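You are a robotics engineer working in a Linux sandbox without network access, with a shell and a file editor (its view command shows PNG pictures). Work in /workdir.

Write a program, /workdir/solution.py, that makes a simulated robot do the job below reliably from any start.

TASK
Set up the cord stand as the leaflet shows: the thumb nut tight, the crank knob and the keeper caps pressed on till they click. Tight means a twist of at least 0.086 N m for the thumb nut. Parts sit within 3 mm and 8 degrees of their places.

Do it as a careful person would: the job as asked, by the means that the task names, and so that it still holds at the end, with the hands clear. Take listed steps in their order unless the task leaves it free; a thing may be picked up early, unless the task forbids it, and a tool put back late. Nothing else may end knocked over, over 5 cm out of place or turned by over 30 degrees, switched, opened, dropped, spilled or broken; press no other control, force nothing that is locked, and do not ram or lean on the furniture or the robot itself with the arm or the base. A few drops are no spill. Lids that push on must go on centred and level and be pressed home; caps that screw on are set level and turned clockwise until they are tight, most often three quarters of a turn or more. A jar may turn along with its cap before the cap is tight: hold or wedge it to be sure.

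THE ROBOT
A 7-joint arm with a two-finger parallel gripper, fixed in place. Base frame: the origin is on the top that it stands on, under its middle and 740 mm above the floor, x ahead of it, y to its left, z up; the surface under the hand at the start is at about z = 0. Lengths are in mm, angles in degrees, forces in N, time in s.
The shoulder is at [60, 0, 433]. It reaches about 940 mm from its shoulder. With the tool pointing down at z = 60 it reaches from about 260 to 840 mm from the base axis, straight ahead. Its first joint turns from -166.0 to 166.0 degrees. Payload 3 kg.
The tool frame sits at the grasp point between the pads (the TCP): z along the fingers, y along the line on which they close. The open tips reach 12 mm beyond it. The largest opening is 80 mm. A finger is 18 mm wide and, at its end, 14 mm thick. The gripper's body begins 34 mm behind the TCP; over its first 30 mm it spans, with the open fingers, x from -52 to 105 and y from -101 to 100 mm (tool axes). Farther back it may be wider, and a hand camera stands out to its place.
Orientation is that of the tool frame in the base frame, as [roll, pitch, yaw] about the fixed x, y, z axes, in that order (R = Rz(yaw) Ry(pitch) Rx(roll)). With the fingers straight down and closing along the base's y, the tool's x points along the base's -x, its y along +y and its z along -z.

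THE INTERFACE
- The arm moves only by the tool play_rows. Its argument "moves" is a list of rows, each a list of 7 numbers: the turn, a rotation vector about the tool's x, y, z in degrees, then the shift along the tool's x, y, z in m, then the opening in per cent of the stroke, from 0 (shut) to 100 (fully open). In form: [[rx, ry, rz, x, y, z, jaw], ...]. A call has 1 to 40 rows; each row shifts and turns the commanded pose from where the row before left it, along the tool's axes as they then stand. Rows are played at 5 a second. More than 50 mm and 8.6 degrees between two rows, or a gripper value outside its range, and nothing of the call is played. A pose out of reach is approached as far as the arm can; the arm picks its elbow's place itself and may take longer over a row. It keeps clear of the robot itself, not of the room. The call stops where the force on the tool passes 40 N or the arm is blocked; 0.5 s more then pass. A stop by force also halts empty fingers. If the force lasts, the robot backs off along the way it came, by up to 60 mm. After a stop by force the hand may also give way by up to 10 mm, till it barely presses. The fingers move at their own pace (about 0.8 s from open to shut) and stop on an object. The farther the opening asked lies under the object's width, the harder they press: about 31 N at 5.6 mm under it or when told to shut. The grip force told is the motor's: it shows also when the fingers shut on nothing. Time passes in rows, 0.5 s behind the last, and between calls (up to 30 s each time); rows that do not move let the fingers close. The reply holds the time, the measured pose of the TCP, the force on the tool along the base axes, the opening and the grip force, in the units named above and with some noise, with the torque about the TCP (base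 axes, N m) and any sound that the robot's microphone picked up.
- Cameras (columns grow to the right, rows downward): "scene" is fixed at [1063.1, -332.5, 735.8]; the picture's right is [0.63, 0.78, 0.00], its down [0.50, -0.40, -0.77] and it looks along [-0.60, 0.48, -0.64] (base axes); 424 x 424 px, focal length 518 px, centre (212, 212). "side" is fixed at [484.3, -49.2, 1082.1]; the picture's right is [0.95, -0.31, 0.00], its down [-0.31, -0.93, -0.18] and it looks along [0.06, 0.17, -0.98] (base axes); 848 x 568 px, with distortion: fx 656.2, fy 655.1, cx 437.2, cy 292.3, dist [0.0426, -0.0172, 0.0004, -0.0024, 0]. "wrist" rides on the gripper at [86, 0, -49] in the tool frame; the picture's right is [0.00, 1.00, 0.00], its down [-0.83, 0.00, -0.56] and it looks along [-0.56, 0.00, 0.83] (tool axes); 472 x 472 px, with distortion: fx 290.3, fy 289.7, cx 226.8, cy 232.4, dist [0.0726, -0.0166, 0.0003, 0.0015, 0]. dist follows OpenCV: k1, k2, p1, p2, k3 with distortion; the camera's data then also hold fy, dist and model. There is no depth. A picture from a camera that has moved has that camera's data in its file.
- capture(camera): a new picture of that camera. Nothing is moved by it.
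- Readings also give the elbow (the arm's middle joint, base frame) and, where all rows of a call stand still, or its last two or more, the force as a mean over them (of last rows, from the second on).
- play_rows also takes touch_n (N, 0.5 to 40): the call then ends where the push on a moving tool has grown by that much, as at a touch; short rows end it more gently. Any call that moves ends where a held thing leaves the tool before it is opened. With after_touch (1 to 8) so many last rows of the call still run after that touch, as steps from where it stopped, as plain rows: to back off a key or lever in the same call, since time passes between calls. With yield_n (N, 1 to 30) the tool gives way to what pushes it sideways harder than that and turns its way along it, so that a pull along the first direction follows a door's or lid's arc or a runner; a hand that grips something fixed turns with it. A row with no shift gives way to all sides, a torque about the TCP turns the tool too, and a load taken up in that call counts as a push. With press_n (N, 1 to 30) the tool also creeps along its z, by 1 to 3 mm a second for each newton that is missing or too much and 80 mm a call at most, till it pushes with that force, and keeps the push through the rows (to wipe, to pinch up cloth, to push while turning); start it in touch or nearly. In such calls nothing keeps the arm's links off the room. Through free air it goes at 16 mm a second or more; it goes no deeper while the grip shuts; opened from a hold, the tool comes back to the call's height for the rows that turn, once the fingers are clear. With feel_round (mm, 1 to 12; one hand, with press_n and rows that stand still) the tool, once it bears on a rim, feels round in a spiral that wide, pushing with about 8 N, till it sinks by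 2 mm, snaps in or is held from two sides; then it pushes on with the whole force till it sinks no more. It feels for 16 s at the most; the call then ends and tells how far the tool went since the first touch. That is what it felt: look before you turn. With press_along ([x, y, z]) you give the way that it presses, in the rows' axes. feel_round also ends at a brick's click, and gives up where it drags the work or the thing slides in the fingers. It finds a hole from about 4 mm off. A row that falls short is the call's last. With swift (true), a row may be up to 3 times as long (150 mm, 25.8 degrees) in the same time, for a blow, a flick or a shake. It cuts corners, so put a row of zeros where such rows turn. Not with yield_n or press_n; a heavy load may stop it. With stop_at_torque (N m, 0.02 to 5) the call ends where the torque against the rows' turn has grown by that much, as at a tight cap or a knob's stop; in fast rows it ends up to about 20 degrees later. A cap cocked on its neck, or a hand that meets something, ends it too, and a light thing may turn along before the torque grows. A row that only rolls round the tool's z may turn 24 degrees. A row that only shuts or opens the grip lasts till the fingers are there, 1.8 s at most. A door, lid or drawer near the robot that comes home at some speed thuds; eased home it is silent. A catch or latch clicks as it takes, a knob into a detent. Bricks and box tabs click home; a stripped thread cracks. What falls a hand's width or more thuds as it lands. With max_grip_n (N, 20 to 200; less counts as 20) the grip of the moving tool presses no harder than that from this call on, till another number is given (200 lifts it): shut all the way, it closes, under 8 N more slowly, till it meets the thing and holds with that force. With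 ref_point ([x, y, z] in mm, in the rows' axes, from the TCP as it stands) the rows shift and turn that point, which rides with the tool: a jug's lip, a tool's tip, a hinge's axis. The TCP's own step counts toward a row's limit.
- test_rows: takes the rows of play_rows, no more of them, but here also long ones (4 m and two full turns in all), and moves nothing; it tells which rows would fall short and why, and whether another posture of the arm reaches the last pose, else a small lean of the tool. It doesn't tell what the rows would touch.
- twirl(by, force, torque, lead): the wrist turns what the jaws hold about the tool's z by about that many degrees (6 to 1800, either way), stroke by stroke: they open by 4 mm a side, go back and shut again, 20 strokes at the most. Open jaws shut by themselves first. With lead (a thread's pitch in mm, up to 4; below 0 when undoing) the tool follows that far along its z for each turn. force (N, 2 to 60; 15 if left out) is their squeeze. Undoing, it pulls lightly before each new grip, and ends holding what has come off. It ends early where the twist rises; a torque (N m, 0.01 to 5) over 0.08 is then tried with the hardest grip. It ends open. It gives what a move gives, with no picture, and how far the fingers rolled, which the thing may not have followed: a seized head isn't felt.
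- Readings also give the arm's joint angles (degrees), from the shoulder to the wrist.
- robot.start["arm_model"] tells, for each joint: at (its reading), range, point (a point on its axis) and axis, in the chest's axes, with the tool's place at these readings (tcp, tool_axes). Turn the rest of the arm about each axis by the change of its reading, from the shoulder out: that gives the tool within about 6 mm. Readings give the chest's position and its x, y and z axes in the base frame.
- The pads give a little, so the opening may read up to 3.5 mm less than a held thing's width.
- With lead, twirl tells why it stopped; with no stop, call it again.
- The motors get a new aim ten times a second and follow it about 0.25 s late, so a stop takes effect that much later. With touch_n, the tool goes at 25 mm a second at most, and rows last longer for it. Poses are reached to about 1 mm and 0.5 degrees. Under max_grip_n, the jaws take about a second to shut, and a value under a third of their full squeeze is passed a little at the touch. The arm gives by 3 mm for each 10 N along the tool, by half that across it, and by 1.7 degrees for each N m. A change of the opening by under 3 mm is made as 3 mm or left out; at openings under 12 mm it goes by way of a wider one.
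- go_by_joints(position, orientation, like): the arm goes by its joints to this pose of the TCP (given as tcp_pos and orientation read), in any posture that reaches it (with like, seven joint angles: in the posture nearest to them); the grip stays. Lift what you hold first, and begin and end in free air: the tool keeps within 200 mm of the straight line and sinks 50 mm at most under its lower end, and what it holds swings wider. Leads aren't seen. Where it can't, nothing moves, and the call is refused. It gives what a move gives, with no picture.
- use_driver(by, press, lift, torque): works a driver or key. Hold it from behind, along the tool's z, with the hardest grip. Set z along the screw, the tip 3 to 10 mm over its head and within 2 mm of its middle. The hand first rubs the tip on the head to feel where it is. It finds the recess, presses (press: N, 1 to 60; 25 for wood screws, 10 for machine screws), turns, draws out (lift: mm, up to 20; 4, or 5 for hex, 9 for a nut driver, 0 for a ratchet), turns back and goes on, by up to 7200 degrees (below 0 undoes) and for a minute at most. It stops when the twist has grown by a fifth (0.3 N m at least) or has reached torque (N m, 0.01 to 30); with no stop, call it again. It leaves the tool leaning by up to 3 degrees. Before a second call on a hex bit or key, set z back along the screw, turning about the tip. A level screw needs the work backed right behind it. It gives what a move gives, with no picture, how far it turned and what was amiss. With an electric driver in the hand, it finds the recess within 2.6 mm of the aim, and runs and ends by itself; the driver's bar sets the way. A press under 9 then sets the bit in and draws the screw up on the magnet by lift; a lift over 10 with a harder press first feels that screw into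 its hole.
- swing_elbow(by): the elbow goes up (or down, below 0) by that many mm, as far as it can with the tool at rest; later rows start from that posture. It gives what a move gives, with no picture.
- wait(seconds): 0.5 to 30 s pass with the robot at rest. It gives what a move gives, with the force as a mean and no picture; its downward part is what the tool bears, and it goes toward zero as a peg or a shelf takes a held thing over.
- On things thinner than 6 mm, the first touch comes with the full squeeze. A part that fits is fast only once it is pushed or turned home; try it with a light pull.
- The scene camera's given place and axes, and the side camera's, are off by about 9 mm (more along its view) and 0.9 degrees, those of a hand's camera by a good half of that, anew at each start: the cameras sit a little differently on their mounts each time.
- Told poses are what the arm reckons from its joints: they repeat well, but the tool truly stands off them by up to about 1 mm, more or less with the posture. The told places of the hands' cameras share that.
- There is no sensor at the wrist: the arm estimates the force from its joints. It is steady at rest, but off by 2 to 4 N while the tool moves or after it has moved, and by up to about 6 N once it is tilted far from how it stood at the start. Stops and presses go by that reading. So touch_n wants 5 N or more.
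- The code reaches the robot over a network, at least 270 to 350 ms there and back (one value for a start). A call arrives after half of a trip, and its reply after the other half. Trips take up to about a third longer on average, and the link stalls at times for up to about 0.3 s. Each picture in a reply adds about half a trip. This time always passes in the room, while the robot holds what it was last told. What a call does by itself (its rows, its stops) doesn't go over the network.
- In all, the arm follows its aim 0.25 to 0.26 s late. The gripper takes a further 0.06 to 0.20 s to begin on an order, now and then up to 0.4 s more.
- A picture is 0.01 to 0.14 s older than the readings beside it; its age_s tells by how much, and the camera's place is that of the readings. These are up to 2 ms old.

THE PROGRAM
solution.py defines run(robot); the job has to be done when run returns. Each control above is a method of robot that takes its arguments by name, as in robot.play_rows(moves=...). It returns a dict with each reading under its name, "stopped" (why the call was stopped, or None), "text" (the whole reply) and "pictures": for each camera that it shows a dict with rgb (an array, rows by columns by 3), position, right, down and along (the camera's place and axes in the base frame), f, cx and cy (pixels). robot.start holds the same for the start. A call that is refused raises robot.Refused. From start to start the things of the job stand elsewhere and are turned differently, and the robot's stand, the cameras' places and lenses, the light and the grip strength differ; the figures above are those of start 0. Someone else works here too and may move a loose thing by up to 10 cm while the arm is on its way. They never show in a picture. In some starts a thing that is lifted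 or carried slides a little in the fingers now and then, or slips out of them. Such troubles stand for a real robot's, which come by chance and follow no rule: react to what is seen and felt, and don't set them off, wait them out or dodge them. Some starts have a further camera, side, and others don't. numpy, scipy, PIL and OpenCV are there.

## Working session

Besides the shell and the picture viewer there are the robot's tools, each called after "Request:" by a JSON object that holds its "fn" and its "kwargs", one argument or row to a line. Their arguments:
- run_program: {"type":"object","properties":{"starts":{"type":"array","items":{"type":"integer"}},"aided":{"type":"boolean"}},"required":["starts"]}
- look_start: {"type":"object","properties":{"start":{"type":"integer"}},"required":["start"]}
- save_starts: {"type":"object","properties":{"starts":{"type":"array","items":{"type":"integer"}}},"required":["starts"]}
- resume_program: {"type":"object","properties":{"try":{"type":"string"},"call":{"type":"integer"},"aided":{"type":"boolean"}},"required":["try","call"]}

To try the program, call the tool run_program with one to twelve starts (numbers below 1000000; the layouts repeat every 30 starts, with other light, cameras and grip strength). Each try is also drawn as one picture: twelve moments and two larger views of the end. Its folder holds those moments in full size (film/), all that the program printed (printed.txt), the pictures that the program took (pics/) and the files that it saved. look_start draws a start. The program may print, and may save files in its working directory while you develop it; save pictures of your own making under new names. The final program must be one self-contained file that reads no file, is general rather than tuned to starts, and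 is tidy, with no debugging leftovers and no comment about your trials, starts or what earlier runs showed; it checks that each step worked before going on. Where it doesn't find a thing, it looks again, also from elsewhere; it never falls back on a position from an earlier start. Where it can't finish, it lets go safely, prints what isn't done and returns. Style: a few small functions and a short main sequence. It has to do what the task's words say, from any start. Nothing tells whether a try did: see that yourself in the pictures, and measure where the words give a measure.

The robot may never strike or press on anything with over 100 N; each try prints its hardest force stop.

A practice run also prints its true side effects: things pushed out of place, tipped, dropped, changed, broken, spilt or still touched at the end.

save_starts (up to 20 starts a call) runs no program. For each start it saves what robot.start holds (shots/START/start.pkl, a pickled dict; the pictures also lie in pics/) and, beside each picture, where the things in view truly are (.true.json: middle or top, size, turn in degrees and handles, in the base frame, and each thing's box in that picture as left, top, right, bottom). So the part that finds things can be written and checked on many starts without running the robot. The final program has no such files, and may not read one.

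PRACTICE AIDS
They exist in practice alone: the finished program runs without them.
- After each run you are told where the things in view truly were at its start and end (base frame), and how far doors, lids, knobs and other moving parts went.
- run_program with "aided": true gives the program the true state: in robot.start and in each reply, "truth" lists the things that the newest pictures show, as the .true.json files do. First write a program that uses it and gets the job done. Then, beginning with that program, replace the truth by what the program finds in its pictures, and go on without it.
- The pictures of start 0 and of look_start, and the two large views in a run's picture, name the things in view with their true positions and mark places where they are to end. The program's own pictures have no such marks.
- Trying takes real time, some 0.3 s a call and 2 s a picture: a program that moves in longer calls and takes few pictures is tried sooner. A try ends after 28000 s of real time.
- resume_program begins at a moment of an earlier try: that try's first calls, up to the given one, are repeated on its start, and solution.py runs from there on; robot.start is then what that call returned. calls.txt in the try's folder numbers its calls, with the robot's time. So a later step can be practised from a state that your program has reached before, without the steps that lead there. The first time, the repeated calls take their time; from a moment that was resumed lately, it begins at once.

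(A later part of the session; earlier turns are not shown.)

```bash
cd /workdir/dev; cat vis.py scene.py
```

```text
from arm import *

# ---------------------------------------------------------------- the parts

# A round part. bevel: at its closed end, 0 if it has none; slab: how much of it, from the top, has its
# colour; looks: its usual width in a picture; gap: its width between the fingers; grip: the grasp point,
# above its middle. The guide eye is described by its ring, the wheel by its disc.
Kind = namedtuple('Kind', 'name colour radius height bore bevel slab looks gap grip')
EYE = Kind('guide eye', 'pink', 9, 8, 4.5, 0, 8, 16, 8, 6)
DISC = Kind('tension disc', 'steel', 15, 6, 3.5, 0, 1, 30, 30, 11)
SPRING = Kind('spring', 'steel', 6, 16, 0, 0, 16, 14.5, 12, 5.5)
NUT = Kind('thumb nut', 'yellow', 12.5, 13, 3, 0, 13, 25, 25, 7)
ROLLER = Kind('pinch roller', 'grey', 12, 14, 3.5, 0, 14, 26.5, 24, 6.5)
WHEEL = Kind('measuring wheel', 'yellow', 40, 12, 0, 0, 12, 80, 24, 19.5)
KNOB = Kind('crank knob', 'red', 8, 26, 3.5, 2, 26, 22, 16, 7)
SPOOL = Kind('cord spool', 'blue', 25.5, 55, 4.5, 0, 3, 48, 51, 24)
CAP = Kind('keeper cap', 'black', 10, 16, 4.5, 2, 16, 21.5, 20, 5.5)
SHADES = {CAP: -0.9, ROLLER: -0.15, SPRING: -0.1, DISC: 0.2}   # tell the colourless parts apart
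CRANK_RADIUS, CRANK_HEIGHT = 28, 12
STEM = 38   # from the middle of a guide eye's ring to its foot
FAN = np.array([heading(a)[:2] for a in range(0, 360, 12)])


def floor_at(p, margin=0):
    x, y = abs(p[..., 0]) - margin, abs(p[..., 1]) - margin
    return np.maximum(*[top * ((x < hx) & (y < hy)) for hx, hy, top in (BOARD, PLATE)])


def support(kind, p):
    """The height at which such a part usually rests there: a disc on its rails, an eye's ring on its stem."""
    if kind is DISC and any(np.hypot(p[0] - rails.x, p[1] - rails.y) < 15 for rails in DISC_RAILS):
        return 16
    return floor_at(p) + (STEM - EYE.radius) * (kind is EYE)


def half_height(kind, tilt):
    return kind.radius * abs(np.sin(np.radians(tilt))) + kind.height / 2 * abs(np.cos(np.radians(tilt)))


class Part(namedtuple('Part', 'kind centre axis')):
    """A round part; its axis points from the open end to the closed one."""

    def rims(self, view):
        """Points round what has the part's colour; of a spool, that is the flange toward the view."""
        k = self.kind
        side = -1 if k is SPOOL and (view.p - self.centre) @ self.axis < 0 else 1
        profile = [(k.radius, k.slab), (k.radius, k.bevel), (k.radius - k.bevel, 0)]
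        ring = circle(0, self.axis, 1, 32)[:, :3]
        return np.vstack([self.end(side) - side * depth * self.axis + radius * ring for radius, depth in profile])

    def end(self, side):
        return self.centre + side * self.axis * self.kind.height / 2

    def edges(self, view):
        """Edge samples on the part's outline, and on the rim and bore of the end that faces the view."""
        points = self.rims(view)
        pixels = view.project(points)
        ring = cv2.convexHull(pixels.astype(np.float32), returnPoints=False)[:, 0]
        ring = np.r_[ring, ring[0]]
        length = np.r_[0, np.cumsum(np.linalg.norm(np.diff(pixels[ring], axis=0), axis=1))]
        spots = np.linspace(0, length[-1], 48, endpoint=False)
        a, b = (np.array([np.interp(spots + d, length, c, period=length[-1]) for c in points[ring].T]).T for d in (-0.3, 0.3))
        edges = [np.c_[(a + b) / 2, (b - a) / np.linalg.norm(b - a, axis=1)[:, None]]]
        facing = unit(view.p - self.centre) @ self.axis
        if abs(facing) > 0.45 and self.kind.bore and not (self.kind.bevel and facing > 0):
            end = self.end(np.sign(facing))
            edges += [circle(end, self.axis, self.kind.bore, 16), circle(end, self.axis, self.kind.radius, 24)]
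        return np.vstack(edges)

    def motions(self, n):
        """The first n ways to move: three shifts, a swing about the upright, a tip."""
        tip = unit(np.cross(self.axis, UP + [1e-3, 0, 0]))
        return np.r_[np.eye(6)[:3], np.c_[np.zeros((2, 3)), [np.cross(self.axis, tip), tip]]][:n]

    def moved(self, change):
        return self._replace(centre=self.centre + change[:3], axis=rotation(change[3:] / 10) @ self.axis)

    def cover(self, view):
        """The share of the part's outline that the view shows filled with its colour."""
        inside = np.zeros(view.log.shape[:2], np.uint8)
        cv2.fillConvexPoly(inside, cv2.convexHull(np.int32(view.project(self.rims(view)).round())), 1)
        return view.masks[self.kind.colour][inside > 0].sum() / max(inside.sum(), 1)

    def posts(self):
        """The room that the part takes up, however it is turned."""
        (x, y, z), k = self.centre, self.kind
        if k is WHEEL:
            return [Post(x, y, k.radius, z + 3), Post(x, y, k.gap / 2, z + 18)]
        return [Post(x, y, max(k.radius, k.height / 2) + 2, z + max(k.height / 2, 10))]

    @property
    def tilt(self):
        return np.degrees(np.arccos(np.clip(self.axis[2], -1, 1)))


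def resting(kind, point):
    """A part as it would usually rest at that point or below it."""
    return Part(kind, np.r_[point[:2], support(kind, point) + half_height(kind, 90 * (kind is EYE))], UP)


def reference_colour(views):
    """The colour half way between the board's and the table's: the pictures' white balance."""
    patches = grid(range(-280, 280, 4), range(-112, -84, 4), BOARD[2]), grid(range(-280, 280, 6), range(-300, -140, 6), 0)
    return np.mean([np.median(np.vstack([v.at(patch)[v.shows(v.project(patch))] for v in views]), 0) for patch in patches], 0)


def morph(mask, how, size):
    return cv2.morphologyEx(np.uint8(mask), how, cv2.getStructuringElement(cv2.MORPH_ELLIPSE, (size, size))) > 0


def colour_masks(view, balance):
    """The pixels of each colour. 'bare' are table, board and plate; 'shade' is the brightness against those."""
    r, light, b = np.moveaxis(np.float32(view.log - balance), -1, 0)
    red, blue = r - light, b - light
    pale = blue + 0.36 * red
    bare = (abs(pale) < 0.11) & (abs(red) < 0.33)
    shade = light - cv2.blur(light * bare, (61, 61)) / (cv2.blur(np.float32(bare), (61, 61)) + 1e-3)
    grey, dull = (pale > 0.125) & (red < 0.19) & (blue < 0.45), (red < 0.4) & (blue < 0.45)
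    masks = {'grey': morph(grey | dull & (shade < -0.8), cv2.MORPH_OPEN, 5),
             'black': morph(grey & (shade < 0.15) | dull & (shade < -0.62), cv2.MORPH_OPEN, 7),
             'steel': morph(grey, cv2.MORPH_CLOSE, 5),
             'yellow': (pale < -0.17) & (shade > -1) | (pale < -0.4),
             'red': (red > 0.55) & (pale > 0.1),
             'blue': morph(blue > 0.44, cv2.MORPH_OPEN, 9),
             'pink': (pale > 0.16) & (red > 0.12) & (red < 0.5)}
    masks = {name: morph(mask, cv2.MORPH_CLOSE, 3) for name, mask in masks.items()}
    return masks | {'bare': bare, 'green': bare & (red < -0.08), 'shade': shade}


def blobs(view, mask):
    contours = cv2.findContours(np.uint8(mask), cv2.RETR_EXTERNAL, cv2.CHAIN_APPROX_NONE)[0]
    return [c[:, 0] for c in contours if len(c) > 11 and view.shows(c[:, 0], 1).all()]


def oddness(view, blob, kind, point):
    """How much the blob's size differs from what a part of this kind shows at that point."""
    depth = (point - view.p) @ view.R[:, 2]
    area = (cv2.contourArea(cv2.convexHull(blob)) + len(blob) / 2) * depth / np.linalg.norm(point - view.p)
    return abs(np.log(2 * np.sqrt(area / np.pi) * depth / view.focal[0] / kind.looks))


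def sightings(view):
    """Blobs that may be loose parts, as (doubt, part); the parts are taken to be upright."""
    masks = view.masks
    families = [(masks['grey'] | masks['steel'], SHADES), (masks['yellow'], [NUT, WHEEL])]
    for mask, kinds in families + [(masks[kind.colour], [kind]) for kind in (EYE, KNOB, SPOOL)]:
        for blob in blobs(view, mask):
            middle, guesses = (blob.min(0) + blob.max(0)) / 2, []
            shade = np.median(sample(masks['shade'], middle + 0.6 * (blob - middle)))
            for kind in kinds:
                rise = kind.height - kind.slab / 2
                point = view.hit(middle, rise + support(kind, view.hit(middle, rise + 9)))
                doubt = 10 * oddness(view, blob, kind, point) + 3 * abs(shade - SHADES.get(kind, shade))
                guesses.append((doubt, Part(kind, point - (rise - kind.height / 2) * UP, UP)))
            doubt, part = min(guesses, key=lambda g: g[0])
            around = sample(np.float32(masks['bare']), middle + 1.7 * (blob - middle)).mean()
            distance = np.linalg.norm(part.centre - view.p)
            on_lettering = (abs(part.centre[:2] - [10, -62]) < [50, 12]).all()
            if distance < 450 and (doubt < 9 if part.kind is SPOOL else doubt < 4.5 and around > 0.4):
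                yield doubt + distance / 100 - 2 * around + 10 * on_lettering, part


def blob_extents(view, kind, near):
    """How far the blob that is most like the part reaches in each direction of the picture, or None."""
    leeway = max(25, kind.height) * view.focal[0] / np.linalg.norm(near - view.p)
    found = [(np.linalg.norm(b.mean(0) - view.project(near)) / leeway + 2 * oddness(view, b, kind, near), b)
             for b in blobs(view, view.masks[kind.colour])]
    cost, blob = min(found, key=lambda f: f[0], default=(9, None))
    return (blob @ FAN.T).max(0) + 0.4 if cost < 2.5 else None


def fit_blobs(views, extents, start, freedom, rest):
    """Fits the part's outline to the blobs, with its lowest point near the height rest."""
    def misses(x):
        part = start.moved(x[1:] @ freedom)
        lowest = part.centre[2] - half_height(part.kind, part.tilt)
        return np.concatenate([(v.project(part.rims(v)) @ FAN.T).max(0) + x[0] - e for v, e in zip(views, extents)]
                              + [[x[0], (lowest - rest) / 1.5], x[4:] / 100])
    fit = least_squares(misses, np.zeros(1 + len(freedom)), loss='soft_l1', f_scale=0.7, max_nfev=10)
    fit = least_squares(misses, fit.x, loss='arctan', f_scale=1.2, max_nfev=8)
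    return fit.cost / len(views), start.moved(fit.x[1:] @ freedom)


def fit_edges(views, part, freedom):
    """Refines a part's pose on its edges; also gives the share of them that were found."""
    for reach in 3, 2, 1.5:
        edges = [part.edges(v) for v in views]
        found = [snap(v, e, reach, any_edge) for v, e in zip(views, edges)]

        def misses(x):
            change = x @ freedom
            points = [(e[:, :3] - part.centre) @ rotation(change[3:] / 10).T + part.centre + change[:3] for e in edges]
            return np.concatenate([((v.project(p) - at) * normal).sum(1)[ok]
                                   for v, p, (at, normal, ok) in zip(views, points, found)] + [change / 4])
        fit = least_squares(misses, np.zeros(len(freedom)), loss='cauchy', f_scale=reach / 3, max_nfev=8)
        part = part.moved(fit.x @ freedom)
    return part, (abs(fit.fun[:-6]) < 0.8).sum() / sum(map(len, edges))


def openness(views, part, side):
    """Above 0 if the views show a dark bore in that end of the part, below 0 if they show it closed."""
    end, evidence = part.end(side), 0
    for view in views:
        facing = unit(view.p - end) @ part.axis * side
        bore, face = (np.median(view.at(circle(end, part.axis, r, 16)[:, :3]).mean(1))
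                      for r in (0.5 * part.kind.bore, part.kind.radius - 2.5))
        evidence += max(facing - 0.15, 0) * (np.clip(face - bore, 0, 0.6) - 0.22)
    return evidence


def ways_to_rest(kind, near):
    """Starting axes, each with the number of ways it may move and a cost for being unusual."""
    at_edge = np.ptp(floor_at(circle(near, UP, kind.radius + 9, 16))) > 0
    ways = [(UP, 3, 0)] + [(heading(a), 4, 1) for a in range(0, 180, 45)]
    ways += [(tilted(a, 30), 5, 2 if at_edge else 8) for a in range(0, 360, 90)]
    return ways + [(-axis, n, cost + 0.3) for axis, n, cost in ways if kind.bevel]


def hypotheses(views, kind, near):
    """The poses in which the views may show the part, as (cost, misfit of its outline, part), best first."""
    top = near + (kind.height - kind.slab) / 2 * UP
    seen = [(v, e) for v in views for e in [blob_extents(v, kind, top)] if e is not None]
    if len(seen) < 2:
        return []
    views, extents = zip(*seen)
    fits, found = [], []
    for axis, n, cost in ways_to_rest(kind, near):
        start = Part(kind, near, axis)
        rest = support(kind, near) if n < 5 else floor_at(near, -kind.radius)
        misfit, part = fit_blobs(views, extents, start, start.motions(n), rest)
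        fits.append((cost + misfit, misfit, n, part))
    for cost, misfit, n, part in sorted(fits, key=lambda f: f[0]):
        alike = [part.axis @ other.axis for _, _, other in found]
        if len(found) < 5 and all((a if kind.bevel else abs(a)) < 0.98 for a in alike):
            part, share = fit_edges(views, part, part.motions(n)) if kind is not SPRING else (part, 0.7)
            wrong_end = openness(views, part, 1) - openness(views, part, -1) if kind.bevel else 0
            found.append((cost - 0.5 * misfit - 20 * share + 12 * wrong_end, misfit, part))
    return sorted(found, key=lambda f: f[0])


def crank_angle(views, wheel):
    """The heading from the wheel's middle to its crank pin, which is grey where the wheel is yellow."""
    angles = np.arange(0, 360, 0.5)
    tips = wheel.end(1) + CRANK_HEIGHT * wheel.axis + CRANK_RADIUS * np.array([heading(a) for a in angles])
    greyness = [v.at(tips, cv2.GaussianBlur(v.log[..., 2] - v.log[..., 0], (0, 0), 2)) for v in views]
    greyness = np.array([g - np.percentile(g, 30) for g in greyness])
    return angles[np.argmax(greyness.min(0) + 0.2 * greyness.sum(0))]


def stem_direction(views, eye):
    """The way from a guide eye's ring along its stem: down if it stands, else where the pictures are darkest."""
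    if eye.centre[2] > floor_at(eye.centre) + STEM - 3 and abs(eye.axis[2]) < 0.05:
        return -UP
    ways = circle(0, eye.axis, 1, 180)[:, :3]
    light = sum(v.at(eye.centre + reach * ways).sum(1) for v in views for reach in range(14, STEM, 3))
    light, feet = sum(np.roll(light, k) for k in range(-4, 5)), eye.centre + STEM * ways
    return ways[np.argmin(np.where(feet[:, 2] > floor_at(feet, -5) - 2, light, np.inf))]
from vis import *

# ---------------------------------------------------------------- the work place

MAP_X, MAP_Y, MAP_STEP = 700, 500, 4


class Scene:
    """What is known of the table: the stand and all on it, the loose parts, other things in the way."""

    def __init__(self, robot):
        self.arm = Arm(robot)
        self.posts = [STUD, AXLE, ROLLER_PIN, *SPINDLES, *SOCKETS, *PEDESTALS, *EYE_HOLDERS, *DISC_RAILS]
        self.loose = [(-9, resting(kind, np.array(holder[:2])))
                      for kind, holders in ((EYE, EYE_HOLDERS), (DISC, DISC_RAILS)) for holder in holders]
        self.clutter = np.full((2 * MAP_Y // MAP_STEP, 2 * MAP_X // MAP_STEP), -99.0)
        self.balance = None
        self.mounted = []
        self.held = None   # the grasp of the part in the fingers
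        self.tried, self.refuted = [], []   # grasps that were tried; parts that were not where they seemed to be

    def room(self, points, target=None, loose=True):
        """The least distance of the points from all that stands on the table, leaving out the target part."""
        posts = np.array(self.posts + [post for _, part in self.loose if loose for post in part.posts()])
        if target:
            posts = posts[np.hypot(*(posts[:, :2] - target.centre[:2]).T) > target.kind.gap / 2 + 5]
        x, y, z = points[points[:, 2] < 125].T[:, :, None]
        gaps = np.maximum(np.hypot(x - posts[:, 0], y - posts[:, 1]) - posts[:, 2], z - posts[:, 3])
        return min(gaps.min(initial=99), (points[:, 2] - self.clutter_at(points)).min())

    def clutter_at(self, points):
        return sample(self.clutter, (points[:, :2] + [MAP_X, MAP_Y]) / MAP_STEP)

    def crowding(self, poses, opening, target):
        """What it costs that the hand comes near other things at these poses and on its way down to them."""
        hover, top = self.arm.way_up(poses[0])
        way = [Pose(hover.p + t * (top.p - hover.p), top.yaw, (1 - t) * hover.lean) for t in (0, 0.2, 0.5, 1)]
        room = 12
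        for pose in poses[::-1] + way:
            room = min(room, self.room(pose.p + hand_points(opening) @ pose.R.T, target))
            if room < 1.5:
                return np.inf
        return 3 * (12 - room)

    def go(self, options, target=None, short=lambda pose: pose):
        """Takes the hand short of the best option (cost, pose, opening) that it has room for and that the arm reaches."""
        options, tries = list(options), 0
        queue = sorted((option[0], 0, i) for i, option in enumerate(options))
        while queue and queue[0][0] < np.inf and tries < 30:
            cost, stage, i = heapq.heappop(queue)
            pose, opening = options[i][1:3]
            if stage == 0:
                heapq.heappush(queue, (cost + self.crowding([short(pose), pose], opening, target), 1, i))
            elif stage == 1:
                heapq.heappush(queue, (cost + self.arm.strain(pose), 2, i))
            elif self.arm.travel(short(pose), pose, opening):
                return options[i]
            else:
                tries += 1
        raise Trouble('the hand has no room or does not reach there')

    def look(self):
        view = self.arm.look()
        if self.balance is not None:
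            self.note(view)
        return view

    def look_at(self, target, height, turn, lean=0, part=None):
        """Looks at the target from about that side (against its bearing), or from the next best one."""
        def option(swing, tip):
            pose = viewpoint(target, self.arm.bearing(target) + turn + swing, tip, height)
            hidden = part and self.room(np.linspace(target, pose.p + pose.R @ CAMERA, 50), part) < part.kind.radius
            return abs(swing) / 4 + abs(tip - lean) / 3 + (30 if hidden else 0), pose, 80
        self.go(option(swing, tip) for swing in range(-180, 180, 20) for tip in range(-10, 51, 10))
        return self.look()

    def note(self, view):
        """Adds the loose parts that the view shows, keeping the surest sighting of each."""
        view.masks = colour_masks(view, self.balance)
        for doubt, part in sightings(view):
            if self.room(np.linspace(part.centre, view.p, 120), loose=False) > 3:
                same = [s for s in self.loose if s[1].kind is part.kind and self.near(s[1], part.centre)]
                doubt += 5 * sum(other.kind is part.kind and self.near(other, part.centre) for other in self.refuted)
                self.forget(part)
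                self.loose.append(min(same + [(doubt, part)], key=lambda s: s[0]))

    def expect(self, kind, point):
        """Notes where to look first for such a part."""
        self.loose.append((-11, resting(kind, point)))

    @staticmethod
    def near(part, point):
        return np.hypot(*(part.centre - point)[:2]) < part.kind.radius + 10

    def forget(self, part):
        self.loose = [s for s in self.loose if s[1].kind is not part.kind or not self.near(s[1], part.centre)]

    def survey(self, turn=0):
        rows = [(100, (-300, -100, 100, 280)), (-60, (330, 110, -110, -330)), (-220, (-330, -110, 110, 330))]
        return [self.look_at(np.array([x, y, 0.0]), 200, turn) for y, xs in rows for x in xs]

    def map_clutter(self, views):
        """Large areas without table are things 60 mm high; behind the board they rise like the leaflet."""
        floor = grid(range(-MAP_X, MAP_X, MAP_STEP), range(-MAP_Y, MAP_Y, MAP_STEP), 0)
        seen = [v.shows(v.project(floor)) & (np.linalg.norm(floor - v.p, axis=2) < 750) for v in views]
        green = sum(v.at(floor, np.float32(v.masks['green'])) * s for v, s in zip(views, seen)) / np.maximum(sum(seen), 1)
        things = morph(cv2.blur(np.maximum(green, floor_at(floor) > 0), (7, 7)) < 0.45, cv2.MORPH_OPEN, 23)
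        depth = MAP_STEP * np.cumsum(np.maximum.accumulate(things & (floor[..., 1] > BOARD[1])), axis=0)
        self.clutter = np.where(things | (depth > 0), np.clip(depth * np.tan(np.radians(55)), 60, 270), -99.0)

    def find_stand(self):
        """Finds the stand in the scene picture, or else by looking round, and checks it from above."""
        arm = self.arm
        rough = find_board(View(arm.robot.start['pictures']['scene'], arm.calib))
        for x, y in [rough[1:3]] + [550 * heading(bearing)[:2] for bearing in (0, 35, -35, 70, -70)]:
            view = self.look_at(np.array([x, y, 20.0]), 300, 0, lean=10)
            match, x, y, yaw = find_board(view)
            calib, share = fit_stand([view], np.r_[x, y, 0, yaw, np.zeros(6)], (12, 8))
            if match > 0.15 and share > 0.5 and abs(lettering([view])) > 0.03:
                calib[3] += 180 * (lettering([view]) < 0)
                arm.set_calib(calib)
                return view
        raise Trouble('the stand was not found')

    def explore(self):
        """Measures the stand and the camera's mount, and takes stock of the table."""
        views = [self.find_stand()]
        for turn, lean, height in (-80, 0, 170), (0, 20, 150), (90, 0, 150), (180, 0, 190):
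            views.append(self.look_at(40 * UP, height, turn, lean))
        self.arm.set_calib(fit_stand(views, self.arm.calib, (20, 12, 8, 5, 3, 2))[0])
        views += self.survey()
        calib, share = fit_stand(views, self.arm.calib, (4, 2, 1.5))
        if share < 0.5:
            raise Trouble('the stand could not be measured')
        self.arm.set_calib(calib)
        self.balance = reference_colour(views)
        for view in views:
            view.masks = colour_masks(view, self.balance)
        self.map_clutter(views)
        for view in views:
            self.note(view)

    def inspect(self, guess):
        """Looks at a part from three sides; gives its pose and the views, or None if it is not there."""
        kind = guess.kind
        views = [self.look_at(guess.centre, 110 + guess.centre[2], turn, part=guess) for turn in (-75, 45, 165)]
        self.forget(guess)
        for cost, misfit, part in hypotheses(views, kind, guess.centre)[:1]:
            in_place = any(other.kind is kind and np.linalg.norm(other.centre - part.centre) < 10 for other in self.mounted)
            if cost < 5 and misfit < 17 and not in_place:
                levels = [support(kind, p) for p in circle(part.centre, UP, kind.radius / 2, 8)]
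                sunk = min(np.array(levels) + half_height(kind, part.tilt) - part.centre[2], key=abs)
                part = part._replace(centre=part.centre + UP * sunk * (abs(sunk) < 5))
                self.forget(part)
                self.loose.append((-10, part))
                return part, views
        self.refuted.append(guess)

    def find(self, kind):
        """Goes through the places where such a part was seen; if it is at none, surveys the table anew."""
        for turn in None, 90, 180:
            if turn:
                self.survey(turn)
            for _ in range(6):
                guesses = [s for s in self.loose if s[1].kind is kind]
                found = guesses and self.inspect(min(guesses, key=lambda s: s[0])[1])
                if found:
                    return found
        raise Trouble(f'no {kind.name} was found')
```

```bash
cd /workdir/dev; cat act.py
```

```text
from scene import *

# ---------------------------------------------------------------- grasps

# A way to take a part. opening: of the fingers on their way down; width: between them once shut; lay, height:
# the hand's lean and height for setting the part down; ready: it is held upright and can be mounted at once.
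Grasp = namedtuple('Grasp', 'cost pose opening width lay height ready')


def foot(kind):
    return STEM if kind is EYE else kind.height / 2


def tip_height(lean):
    return 13 * np.cos(np.radians(lean)) + 9 * abs(np.sin(np.radians(lean)))


def fittings(part, aim, width):
    """The grasp aimed at, kept off the floor, and for tight places narrower and higher ones: (cost, pose, opening)."""
    highest = part.centre[2] + max(0.3 * part.kind.height * abs(part.axis[2]) - 2, part.kind.grip - 12)
    for opening, price in (width + 18, 0), (width + 9, 16):
        points = aim.p + hand_points(opening) @ aim.R.T
        least = max((floor_at(points, 2) + 1 - points[:, 2]).max(), 0)
        for lift in 0, 4, 8:
            if aim.p[2] + least + lift - tip_height(aim.lean) < highest:
                yield price + least + 4 * lift, aim.raised(least + lift), opening


def side_grasps(part, yaws):
    """Grasps across the part's axis. What is not upright is turned on the way to the work spot."""
    kind = part.kind
    steady = np.degrees(np.arctan2(kind.radius, kind.height / 2)) / 2
    goals = (0, 0), (90, 50), (-90, 50), (180, 100 if kind.bevel else 0)
    for (yaw, cost), lean, (goal, price) in product(yaws, LEANS, goals):
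        tilt = np.degrees(np.arctan2(part.axis @ heading(yaw), part.axis[2]))
        lay = np.clip(lean + wrap(goal - tilt), LEANS[0], LEANS[-1])
        off = abs(wrap(tilt + lay - lean - goal))
        new_up, rest = tilted(yaw, lean - lay), half_height(kind, tilt + lay - lean)
        offset = kind.grip * part.axis * np.sign(part.axis @ tilted(yaw, lean) + 1e-6)
        shortfall = max(tip_height(lay) - rest - offset @ new_up, 0)
        if off <= steady and shortfall < 11.5:
            ready = lean == 0 and price == 0 and abs(wrap(tilt - goal)) < 1
            cost += price + shortfall + 10 * off / steady + (abs(lean) + abs(lay)) / 10 + (0 if ready else 30)
            aim = Pose(part.centre + offset + shortfall * new_up, yaw, lean)
            for extra, pose, opening in fittings(part, aim, kind.gap):
                yield Grasp(cost + extra, pose, opening, kind.gap, lay, rest + (pose.p - part.centre) @ new_up, ready)


def end_grasps(part):
    """Grasps at the two ends of a lying part, to bring it to the work spot as it lies."""
    for side, skew, lean, shift in product((90, -90), (0, -15, 15), LEANS, (0, -6, 6)):
        yaw, cost = azimuth(part.axis) + side + skew, 90 + abs(shift) + abs(skew) + abs(lean) / 5
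        for extra, pose, opening in fittings(part, Pose(part.centre + shift * heading(yaw), yaw, lean), part.kind.height):
            height = part.kind.radius + pose.p[2] - part.centre[2]
            yield Grasp(cost + extra, pose, opening, part.kind.height, lean, height, False)


def eye_grasps(eye, stem):
    """A guide eye is handled as a rod, and taken by the faces of its ring or, if it lies flat, by the rim."""
    rod, across = EYE._replace(height=2 * STEM, bevel=1), eye.axis
    if abs(eye.axis[2]) > abs(np.cross(eye.axis, stem)[2]) + 0.1:
        rod, across = rod._replace(gap=2 * EYE.radius, grip=2), np.cross(eye.axis, stem)
    yaws = [(azimuth(across) + side + skew, 4 * abs(skew)) for side in (90, -90) for skew in range(-45, 46, 15)]
    return side_grasps(Part(rod, eye.centre, -stem), yaws)


def grasps(arm, part, crank):
    """All ways to take a round part; the wheel is taken so that its crank can end at +x."""
    yaws = [(yaw, 0) for yaw in range(0, 360, 15)]
    if abs(part.tilt - 90) < 5:
        yaws = [(azimuth(part.axis) + side + skew, 2 * abs(skew)) for side in (0, 180) for skew in range(-30, 31, 15)]
        return [*side_grasps(part, yaws), *end_grasps(part)]
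    if 1 < part.tilt < 179:
        yaws = [(azimuth(part.axis) + side + skew, abs(skew)) for side in (0, 180) for skew in range(-30, 31, 15)]
    elif part.kind is WHEEL:
        yaws = [(crank + aim, arm.strain(Pose(np.array([*AXLE[:2], 100]), aim)) + abs(wrap(2 * aim)) / 10)
                for aim in (-45, -20, 0, 20, 45, 135, 160, 180, 200, 225)]
    return side_grasps(part, yaws)


# ---------------------------------------------------------------- taking and setting down

def close_on(scene, pose, grasp):
    """Moves the open fingers to the pose and shuts them; opens them again unless they find the part's width."""
    arm = scene.arm
    arm.grip(grasp.opening)
    if not (arm.move(pose.backed(15), step=5, touch_n=12) and arm.move(pose, step=2.5, touch_n=12)):
        raise Trouble('the fingers did not get down to the part')
    arm.grip(0)
    if not arm.holds(grasp.width):
        arm.grip(grasp.opening)
        raise Trouble('the fingers did not find the part')
    scene.held = grasp


def check_held(scene):
    if not scene.arm.holds(scene.held.width):
        raise Trouble('the part has slipped')


def take(scene, part, ways):
    """Checks from just above that the part is still there, then grips it and lifts it."""
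    def repeats(pose):
        return sum(np.linalg.norm(pose.p - p) < 20 and abs(wrap(pose.yaw - yaw)) < 20 for p, yaw, _ in scene.tried)
    arm, ways = scene.arm, [way._replace(cost=way.cost + 30 * repeats(way.pose)) for way in ways]
    grasp = scene.go(ways, part, short=lambda pose: pose.backed(45))
    if part.cover(scene.look()) < 0.3:
        scene.forget(part)
        raise Trouble('the part is no longer there')
    scene.tried.append(grasp.pose)
    close_on(scene, grasp.pose, grasp)
    scene.forget(part)
    arm.travel_height = TRAVEL_HEIGHT + foot(part.kind)
    arm.move(arm.way_up(grasp.pose)[0], step=8)
    check_held(scene)
    return grasp


def let_go(scene):
    """Opens the fingers a little and lifts them clear."""
    arm = scene.arm
    if arm.opening == 0:
        arm.grip(arm.gap + 13)
    scene.held, arm.travel_height = None, TRAVEL_HEIGHT
    arm.move(arm.way_up(arm.pose)[0], step=15)


def set_down(scene, kind):
    """Puts the held part on a free spot of the table where the hand can come at it from all sides."""
    arm, held = scene.arm, scene.held
    for _ in range(3):
        options = []
        for spot in grid(range(-360, 361, 30), range(-280, -190, 20), 0).reshape(-1, 3):
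            cramped = (scene.clutter_at(circle(spot, UP, 140, 24)) > 0).any()
            cost = 30 * cramped + (99 - scene.room(spot[None])) / 2 + abs(arm.distance(spot) - 480) / 20
            for turn in -90, 60, 90, 120:
                pose = Pose(spot + held.height * UP, arm.bearing(spot) + turn, held.lay)
                options.append((cost + abs(turn - 90) / 20, pose, held.width + 12))
        pose = scene.go(options, short=lambda pose: pose.backed(110))[1]
        scene.look()
        if scene.room(pose.p[None] * [1, 1, 0]) > kind.radius + 25:
            break
    if arm.move(pose.backed(25), step=5, touch_n=12):
        arm.move(pose, step=1.5, touch_n=6)
    scene.expect(kind, arm.pose.p if arm.gap > 3 else arm.shut_at)
    let_go(scene)


def fetch(scene, kind):
    """Ends with such a part upright in the fingers. Gives the height of the grasp over the part's foot,
    and the yaws of the hand at which the part is turned as the leaflet shows."""
    for _ in range(5):
        part, views = scene.find(kind)
        crank = crank_angle(views, part) if kind is WHEEL else 0
        ways = eye_grasps(part, stem_direction(views, part)) if kind is EYE else grasps(scene.arm, part, crank)
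        grasp = take(scene, part, ways)
        if grasp.ready:
            aims = {EYE: (90, -90), WHEEL: [grasp.pose.yaw - crank]}.get(kind, range(0, 360, 15))
            return grasp.pose.p[2] - part.centre[2] + foot(kind), aims
        set_down(scene, kind)
    raise Trouble('the part does not stay upright')


# ---------------------------------------------------------------- mounting

# A part, the post it goes on, the height of its foot there, and the push that it needs.
Step = namedtuple('Step', 'kind post seat push', defaults=[0])
STEPS = [*[Step(EYE, socket, 23, 15) for socket in SOCKETS],
         Step(DISC, STUD, 49), Step(DISC, STUD, 55), Step(SPRING, STUD, 61), Step(NUT, STUD, 83),
         Step(ROLLER, ROLLER_PIN, 49), Step(WHEEL, AXLE, 49), Step(KNOB, None, 61, 22),
         *[Step(SPOOL, spindle, 23) for spindle in SPINDLES],
         *[Step(CAP, spindle, 80, 22) for spindle in SPINDLES], Step(CAP, AXLE, 73, 22)]
NUT_RUN, NUT_TORQUE = 6, 0.16


def lower(scene, step, hang, aims):
    """Lowers the held part onto its post. If it slips there, it may have dropped on, and is taken again."""
    arm, kind, post = scene.arm, step.kind, step.post
    seat, length = np.array([post.x, post.y, step.seat + hang]), post.top - step.seat
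    options = [(abs(wrap(aim - arm.bearing(seat) - 45)) / 20, Pose(seat, aim), kind.gap + 12) for aim in aims]
    home = scene.go(options, Part(kind, seat, UP), short=lambda pose: pose.raised(length + 11))[1]
    arm.sounds = ''
    if arm.holds(kind.gap) and arm.move(home.raised(length - 5), step=1.3, touch_n=8):
        arm.move(home, step=2, touch_n=8)
    if not arm.holds(kind.gap) and np.hypot(*(arm.shut_at - seat)[:2]) < 15:
        close_on(scene, home.raised(4 * bool(kind.bevel)), scene.held)
    check_held(scene)
    return home


def push_home(scene, step, home):
    """Feels for the hole if the part bears on the post's tip, and pushes it home: caps and knob till they click."""
    arm, kind, length = scene.arm, step.kind, step.post.top - step.seat
    if arm.pose.p[2] > home.p[2] + length - 4:
        arm.press(10, feel_round=5)
    if step.push or arm.pose.p[2] > home.p[2] + 3:
        arm.press(step.push or 8)
    if kind.bevel and 'snap' not in arm.sounds:
        arm.press(30)
    check_held(scene)
    if 'snap' not in arm.sounds if kind.bevel else arm.pose.p[2] > home.p[2] + min(7, length / 2):
        arm.move(home.raised(length + 11), step=5)
        raise Trouble('the part does not go on')


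def tighten(arm):
    """Runs the nut down the stud until the twist has risen to the torque."""
    start = arm.measured().p[2]
    for _ in range(8):
        arm.reply = arm.robot.twirl(by=720, force=15, torque=NUT_TORQUE, lead=1.0)
        arm.pose, arm.opening = arm.measured(), arm.gap
        if 'rose to the torque' in arm.reply['text'] and start - arm.pose.p[2] > NUT_RUN / 2:
            return
    raise Trouble('the nut does not get tight')


def check_seated(scene, step):
    kind, post = step.kind, step.post
    centre = np.array([post.x, post.y, step.seat + foot(kind) - NUT_RUN * (kind is NUT)])
    part = Part(kind, centre, heading(0) if kind is EYE else UP)
    views = [scene.look_at(centre, 150, turn, part=part) for turn in (-15, 105)]
    if max(part.cover(view) for view in views) < 0.3:
        raise Trouble('the part is not in its place')
    scene.mounted.append(part)
    scene.posts.append(Post(post.x, post.y, kind.radius, centre[2] + half_height(kind, part.tilt)))


def crank_pin(scene):
    wheel = Part(WHEEL, np.array([AXLE.x, AXLE.y, 55.0]), UP)
    views = [scene.look_at(wheel.centre, 150, turn, part=wheel) for turn in (-75, 45, 165)]
    return Post(*(wheel.centre + CRANK_RADIUS * heading(crank_angle(views, wheel)))[:2], 2.5, 61 + CRANK_HEIGHT)


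def mount(scene, step):
    if step.kind is KNOB:
        step = step._replace(post=crank_pin(scene))
    home = lower(scene, step, *fetch(scene, step.kind))
    push_home(scene, step, home)
    if step.kind is NUT:
        tighten(scene.arm)
    let_go(scene)
    check_seated(scene, step)


def empty_hand(scene, kind):
    """After a mishap: sets down what the fingers still hold, or notes where they lost it."""
    arm = scene.arm
    if arm.opening == 0 and arm.gap > 3:
        return set_down(scene, kind)
    if scene.held:
        scene.expect(kind, arm.shut_at)
    let_go(scene)


def persist(scene, step):
    """Does the step, and begins it anew after a mishap."""
    for _ in range(6):
        try:
            return mount(scene, step)
        except Trouble as trouble:
            print(f'{step.kind.name}: {trouble}')
            empty_hand(scene, step.kind)
    raise Trouble(f'the {step.kind.name} could not be mounted')


def withdraw(scene):
    """Lowers whatever is still held till it bears, lets go and lifts the hand clear."""
    arm = scene.arm
    if arm.opening == 0 and arm.gap > 3:
        arm.move(arm.pose.raised(15 - arm.pose.p[2]), step=3, touch_n=6)
    let_go(scene)


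def run(robot):
    scene, steps = Scene(robot), list(STEPS)
    try:
        scene.explore()
        while steps:
            persist(scene, steps[0])
            steps.pop(0)
        print('The cord stand is set up.')
    except Trouble as trouble:
        print(f'Stopped: {trouble}. Not done:', ', '.join(step.kind.name for step in steps))
    withdraw(scene)
```

```bash
cd /workdir/dev; cat mk.py debug.py spy.py ev.sh lg.sh sm.sh t_hyp.py; ls; ls ../runs | tail -12
```

```text
"""python3 mk.py dev|final : builds /workdir/solution.py"""
import re,sys
src=''
for n in 'base arm vis scene act'.split():
    s=open(f'/workdir/dev/{n}.py').read()
    src+=re.sub(r'^from (base|arm|vis|scene) import \*\n','\n',s)
src=re.sub(r'\n{4,}','\n\n\n',src)
if sys.argv[1]=='final': open('/workdir/solution.py','w').write(src)
else:
    open('/workdir/dev/whole.py','w').write(src)
    open('/workdir/solution.py','w').write("import sys\nsys.path.insert(0,'/workdir/dev')\nimport whole,debug\n_run=debug.install(whole)\ndef run(robot): _run(robot)\n")
# smoke test
import pickle,types,numpy as np,builtins,ast
M=types.ModuleType('m'); exec(src,M.__dict__)
names={n.id for n in ast.walk(ast.parse(src)) if isinstance(n,ast.Name) and isinstance(n.ctx,ast.Load)}
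local={n.id for n in ast.walk(ast.parse(src)) if isinstance(n,ast.Name) and not isinstance(n.ctx,ast.Load)}|{n.arg for n in ast.walk(ast.parse(src)) if isinstance(n,ast.arg)}|{n.name for n in ast.walk(ast.parse(src)) if isinstance(n,(ast.FunctionDef,ast.ExceptHandler))}
print('undefined:',names-local-set(M.__dict__)-set(dir(builtins)),'lines',src.count('\n'),'longest',max(map(len,src.split('\n'))))
sc=M.Scene(types.SimpleNamespace(start=pickle.load(open('/workdir/shots/0/start.pkl','rb'))))
sc.expect(M.CAP,np.array([1.,2,3]))
for k in M.DISC,M.SPRING,M.NUT,M.ROLLER,M.WHEEL,M.KNOB,M.SPOOL,M.CAP:
    for t in 0,20,90,180: list(M.grasps(sc.arm,M.Part(k,np.array([0,-200,M.half_height(k,t)]),M.tilted(30,t)),0))
print('eye',[min(((round(g.cost),g.pose.lean,round(g.lay),round(g.height),g.width) for g in M.eye_grasps(M.Part(M.EYE,np.array([0,-200.,z]),a),s)),default=None) for z,a,s in ((38,M.heading(0),-M.UP),(4,M.UP,M.heading(0)),(9,M.heading(0),M.tilted(90,98)))])
"""development only: wraps the solution's functions with logging"""
import functools,time,traceback,pickle,numpy as np
from spy import Spy,log
def install(M,mods=()):
    S={}
    def loc(p): a=S['scene'].arm; return (np.array(p)-a.calib[:3])@a.turn
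    def truth(kind,near):
        T=[t for t in (S['spy'].truth or []) if t['name'].split()[-1]==kind.name.split()[-1]]
        if not T: return 'no truth'
        t=min(T,key=lambda t:np.linalg.norm(loc(t['centre'])-near))
        return f"truth d={loc(t['centre'])-near} tilt {t.get('tilt')} yaw {M.wrap(t.get('yaw',0)-S['scene'].arm.calib[3]):.0f}"
    def fmt(x):
        if isinstance(x,M.Part): return f'{x.kind.name}@{x.centre} t{x.tilt:.0f} az{M.azimuth(x.axis):.0f}'
        if isinstance(x,M.Pose): return f'P({x.p} y{M.wrap(x.yaw):.0f} l{x.lean:.0f})'
        if isinstance(x,M.Grasp): return f'G(c{x.cost:.0f} {fmt(x.pose)} w{x.width}/{x.opening} lay{x.lay:.0f} h{x.height:.0f} {x.ready})'
        if isinstance(x,M.Step): return f'{x.kind.name} {x.seat}'
        if isinstance(x,M.Kind): return x.name
        if isinstance(x,(M.Scene,M.Arm)): return ''
        if isinstance(x,M.View): return 'V'
        if isinstance(x,(list,tuple,range)): return '['+' '.join(fmt(y) for y in list(x)[:6])+']'
        if isinstance(x,(float,np.floating)): return f'{x:.2f}'
        return str(x)
    def wrap(owner,name,after=None,pre=True):
        f=getattr(owner,name,None)
        if f is None: return
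        @functools.wraps(f)
        def g(*a,**k):
            if pre: log(f'> {name}',*map(fmt,a),f'[call {S["spy"].n}]')
            try: r=f(*a,**k)
            except M.Trouble as e: log(f'! {name} TROUBLE',e); raise
            if after: after(r,*a,**k)
            return r
        for o in (owner,)+(tuple(mods) if owner is M else ()):
            if hasattr(o,name): setattr(o,name,g)
    init=M.Scene.__init__
    def ini(self,robot): S['scene']=self; init(self,robot)
    M.Scene.__init__=ini
    def explored(r,sc):
        log('calib',np.round(sc.arm.calib,2).tolist()); log('loose',[f'{d:.1f} '+fmt(p) for d,p in sc.loose])
        import cv2; cv2.imwrite('clutter.png',np.uint8(np.clip(sc.clutter,0,255))[::-1])
    wrap(M.Scene,'explore',explored)
    def hyp(r,views,kind,near):
        log('  hyp',' | '.join(f'c{h[0]:.1f} m{h[1]:.1f} t{h[2].tilt:.0f}' for h in r[:3]),fmt(r[0][2])+' '+truth(kind,r[0][2].centre) if r else '')
        S.setdefault('hyp',[]).append((kind.name,near,[v.picture for v in views],S['spy'].truth))
    wrap(M,'hypotheses',hyp,False)
    wrap(M.Scene,'inspect'); wrap(M.Scene,'survey')
    wrap(M.Part,'cover',lambda r,p,v:log(f'  cover {r:.2f}',fmt(p),truth(p.kind,p.centre)),False)
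    for n in 'mount set_down lower push_home tighten check_seated empty_hand'.split(): wrap(M,n)
    wrap(M,'take',None,False)
    wrap(M,'stem_direction',lambda r,v,e:log('  stem',np.round(r,2).tolist(),f'az{M.azimuth(r):.0f}',truth(e.kind,e.centre)),False)
    import json,os
    cfg=json.load(open('/workdir/dev/inject.json'))
    call=M.Arm.call
    def icall(arm,control,**k):
        r=call(arm,control,**k)
        sc=S['scene']
        if cfg and sc.held and arm.opening==0 and arm.gap>3 and 'press_n' not in k and S.get('drops',0)<cfg['max']:
            rng=S.setdefault('rng',np.random.default_rng(int(abs(arm.robot.start['tcp_pos'][0])*10)+cfg['seed']))
            if arm.measured().p[2]>90 and rng.random()<cfg['p'].get(S['kind'].split()[-1],cfg['p']['*']) and S.setdefault('per',{}).get(S['kind'],0)<cfg['per']:
                S['drops']=S.get('drops',0)+1; S['per'][S['kind']]=S['per'].get(S['kind'],0)+1
                tip=[0,0] if arm.measured().p[2]<160 or rng.random()>cfg['tip'] else (7*M.unit(rng.normal(size=2))).tolist()
                row=lambda t,o:[t[0],t[1],0,0,0,0,min(o/0.8,100)]
                log('! DROP',S['kind'],fmt(arm.measured()),np.round(tip).tolist())
                arm.robot.play_rows(moves=[row(tip,0)]*3+[row([0,0],arm.gap+6)])
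                arm.reply=arm.robot.play_rows(moves=[row([0,0],arm.gap+6)]*2+[row([-tip[0],-tip[1]],0)]*3+[row([0,0],0)]); arm.shut_at=arm.measured().p
        return r
    M.Arm.call=icall
    fetch=M.fetch
    def fe(scene,kind): S['kind']=kind.name; return fetch(scene,kind)
    M.fetch=fe
    wrap(M.Scene,'go',lambda r,*a,**k: isinstance(r,M.Grasp) and log('> take',fmt(r),f'd{S["scene"].arm.distance(r.pose.p):.0f} rel{M.wrap(r.pose.yaw-S["scene"].arm.bearing(r.pose.p),-135):.0f} [call {S["spy"].n}]'),False)
    wrap(M.Arm,'travel',lambda r,arm,goal,last,o: r or log('  travel refused',fmt(last),f'd{arm.distance(last.p):.0f} rel{M.wrap(last.yaw-arm.bearing(last.p),-135):.0f}'),False)
    wrap(M,'crank_angle',lambda r,v,w:log('  crank',r,truth(w.kind,w.centre)),False)
    look=M.Arm.look
    def lk(self):
        v=look(self)
        K=S.setdefault('known',{})
        for t in S['spy'].truth or []:
            n=t['name'].split()[-1]; c=np.array(t['centre'])
            if n in('spool','knob','cap','wheel','roller','spring','nut','eye','disc') and not any(np.linalg.norm(c-k)<2.5 for k in K.setdefault(n,[])):
                K[n].append(c); p=loc(c)
                if S['scene'].balance is not None and np.linalg.norm(p-self.measured().p)>32 and not(abs(p[0])<125 and abs(p[1])<60 and p[2]>40): log('  NEW',n,p,t.get('tilt'),f'[call {S["spy"].n}]')
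        if self.opening==0 and S['spy'].truth:
            m=self.measured(); T=[t for t in S['spy'].truth if np.linalg.norm(loc(t['centre'])-m.p)<32]
            log('  inhand',[(t['name'],(loc(t['centre'])-m.p)@m.R,t.get('tilt')) for t in T],'tcp err',m.p-self.pose.p)
        return v
    M.Arm.look=lk
    if hasattr(M,'check_held') and S.get('extra',True):
        ch=M.check_held
        def chk(scene):
            arm=scene.arm
            S.setdefault('held',[]).append((S['kind'],S['spy'].n,arm.look().picture,arm.measured(),S['spy'].truth,arm.reply['finger_gap'])); return ch(scene)
        M.check_held=chk
    def run(robot):
        S['spy']=Spy(robot); t=time.process_time()
        try: M.run(S['spy'])
        except Exception: log(traceback.format_exc()); raise
        finally:
            log('cpu',time.process_time()-t)
            if S.get('scene') is not None: pickle.dump(dict(calib=S['scene'].arm.calib,balance=S['scene'].balance,hyp=S.get('hyp'),seat=S.get('seat'),held=[(a,b,c,tuple(d),e,f) for a,b,c,d,e,f in S.get('held',[])]),open('data.pkl','wb'))
    return run
"""development wrapper: logs calls, stores pictures"""
import pickle,builtins,numpy as np,time,traceback
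np.set_printoptions(precision=1,suppress=True,linewidth=200)
_f=[None]
def log(*a):
    if _f[0] is None: _f[0]=open('log.txt','w')
    builtins.print(*a,file=_f[0],flush=True)
SKIP=('time','tcp_pos','orientation','force','ft_torque','finger_gap','gripper_force','joint angles','elbow','chest position','chest axes',"joints allow a turn about the tool's z of",'mean force')
class Spy:
    def __init__(s,robot,verbose=True):
        s._r=robot; s.start=robot.start; s.Refused=robot.Refused; s.n=0; s.last=robot.start; s.verbose=verbose; s.truth=robot.start.get('truth'); s.tests=0
    def __getattr__(s,name):
        f=getattr(s._r,name)
        def call(**kw):
            r=f(**kw); s.n+=1
            if 'truth' in r and r['truth']: s.truth=r['truth']
            if name=='test_rows':
                s.tests+=1
                if r.get('would fall short') and s.verbose: log('      test:',r['text'][:130].replace('\n',' | '))
            elif name!='capture':
                s.last=r
                if 'heard' in r['text'] and not s.__dict__.get('hk'): s.hk=1; log('KEYS',{k:v for k,v in r.items() if 'hear' in k})
                ex=[l.replace("the force on the tool changed by as much as was asked; the commanded pose now lies on the row's line, as far along as the tool got",'TOUCH')[:260] for l in r['text'].split('\n') if l.split(':')[0] not in SKIP]
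                if s.verbose: log(f'   #{s.n}',name,len(kw.get('moves',[])),{k:v for k,v in kw.items() if k not in('moves','position','orientation','like')} or '',f"t={r['time']:.0f}",r['tcp_pos'],'F',r['force'],'gap',r['finger_gap'],r['gripper_force'],'J',[round(j) for j in r['joint angles']],ex or '')
            return r
        return call
#!/bin/bash
# events of a log
grep -E "^! (DROP|mount)|^> (take|set_down|survey)|  hyp|  stem|left the tool|refused|feel_round|TOUCH.*" $1/log.txt | sed -E 's/ J \[[^]]*\]//; s/ t[0-9]+ az-?[0-9]+ truth/ truth/; s/guide eye|tension disc|keeper cap|cord spool|thumb nut|pinch roller|crank knob|measuring wheel//; s/ +/ /g; s/.press_along.: \[[^]]*\]//' | cut -c1-${2:-150}
#!/bin/bash
# compact view of a run's log
grep -v -E "^   #.*(go_by_joints 0  t.*\] $|play_rows [0-9]+  t=[0-9]+ .*[0-9]\] $|'touch_n': 12.*[0-9]\] $)" $1/log.txt | sed -E 's/ J \[[^]]*\]//; s/ t[0-9]+ az-?[0-9]+ truth/ truth/' | cut -c1-${2:-250}
#!/bin/bash
# short summary of the logs of a run
for d in /workdir/runs/$1_start*; do echo "== $(basename $d) refused $(grep -c 'travel refused' $d/log.txt) takes $(grep -c '> take' $d/log.txt) $(grep '^cpu' $d/log.txt | cut -c1-8)"; grep -E "^! (mount|explore)|Error|thud|left the tool|stops so far: .*[0-9] N'\]|crack" $d/log.txt | grep -v "stops so far" | cut -c1-${2:-170} | uniq -c | head -${3:-8}; done
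import pickle,sys,glob,numpy as np
from vis import *
import vis
np.set_printoptions(precision=1,suppress=True)
K={k.name:k for k in vars(vis).values() if isinstance(k,Kind)}
def load(run):
    D=pickle.load(open(run+'/data.pkl','rb'))
    def views(ps):
        vs=[View(p,D['calib']) for p in ps]
        for v in vs: v.masks=colour_masks(v,D['balance'])
        return vs
    return D,views,lambda p:(np.array(p)-D['calib'][:3])@spin(D['calib'][3])
if __name__=='__main__':
  import collections
  R=collections.defaultdict(list)
  for run in sorted(glob.glob('/workdir/runs/01[34]_*')):
    D,views,loc=load(run)
    for name,c,axis,ps,truth in D.get('seat') or []:
        vs=views(ps); part=Part(K[name],c,axis)
        f,share=fit_edges(vs,part,part.motions(3))
        R[name].append((min(part.cover(v) for v in vs),max(part.cover(v) for v in vs),share,np.hypot(*(f.centre-c)[:2]),(f.centre-c)[2]))
  for n,r in R.items():
    r=np.array(r); print(n,len(r),'min',np.round(r.min(0),2).tolist(),'max',np.round(r.max(0),2).tolist())
__pycache__
act.py
arm.py
base.py
base_old.py
collect.py
data.py
debug.py
ev.sh
fit0.py
inject.json
lg.sh
lib0.py
m1.py
m2.py
m3.py
mk.py
mont.py
near.py
ortho.py
scene.py
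sm.sh
spy.py
t1.py
t_board.py
t_drop.py
t_drop2.py
t_feas.py
t_fit.py
t_hyp.py
t_probe.py
t_sight.py
t_slide.py
truth.py
vis.py
vis_old.py
whole.py
024_start10
024_start2
024_start28
024_start7
024_start9
025_start2
025_start7
026_start7
027_start2
027_start4
027_start7
027_start9
```

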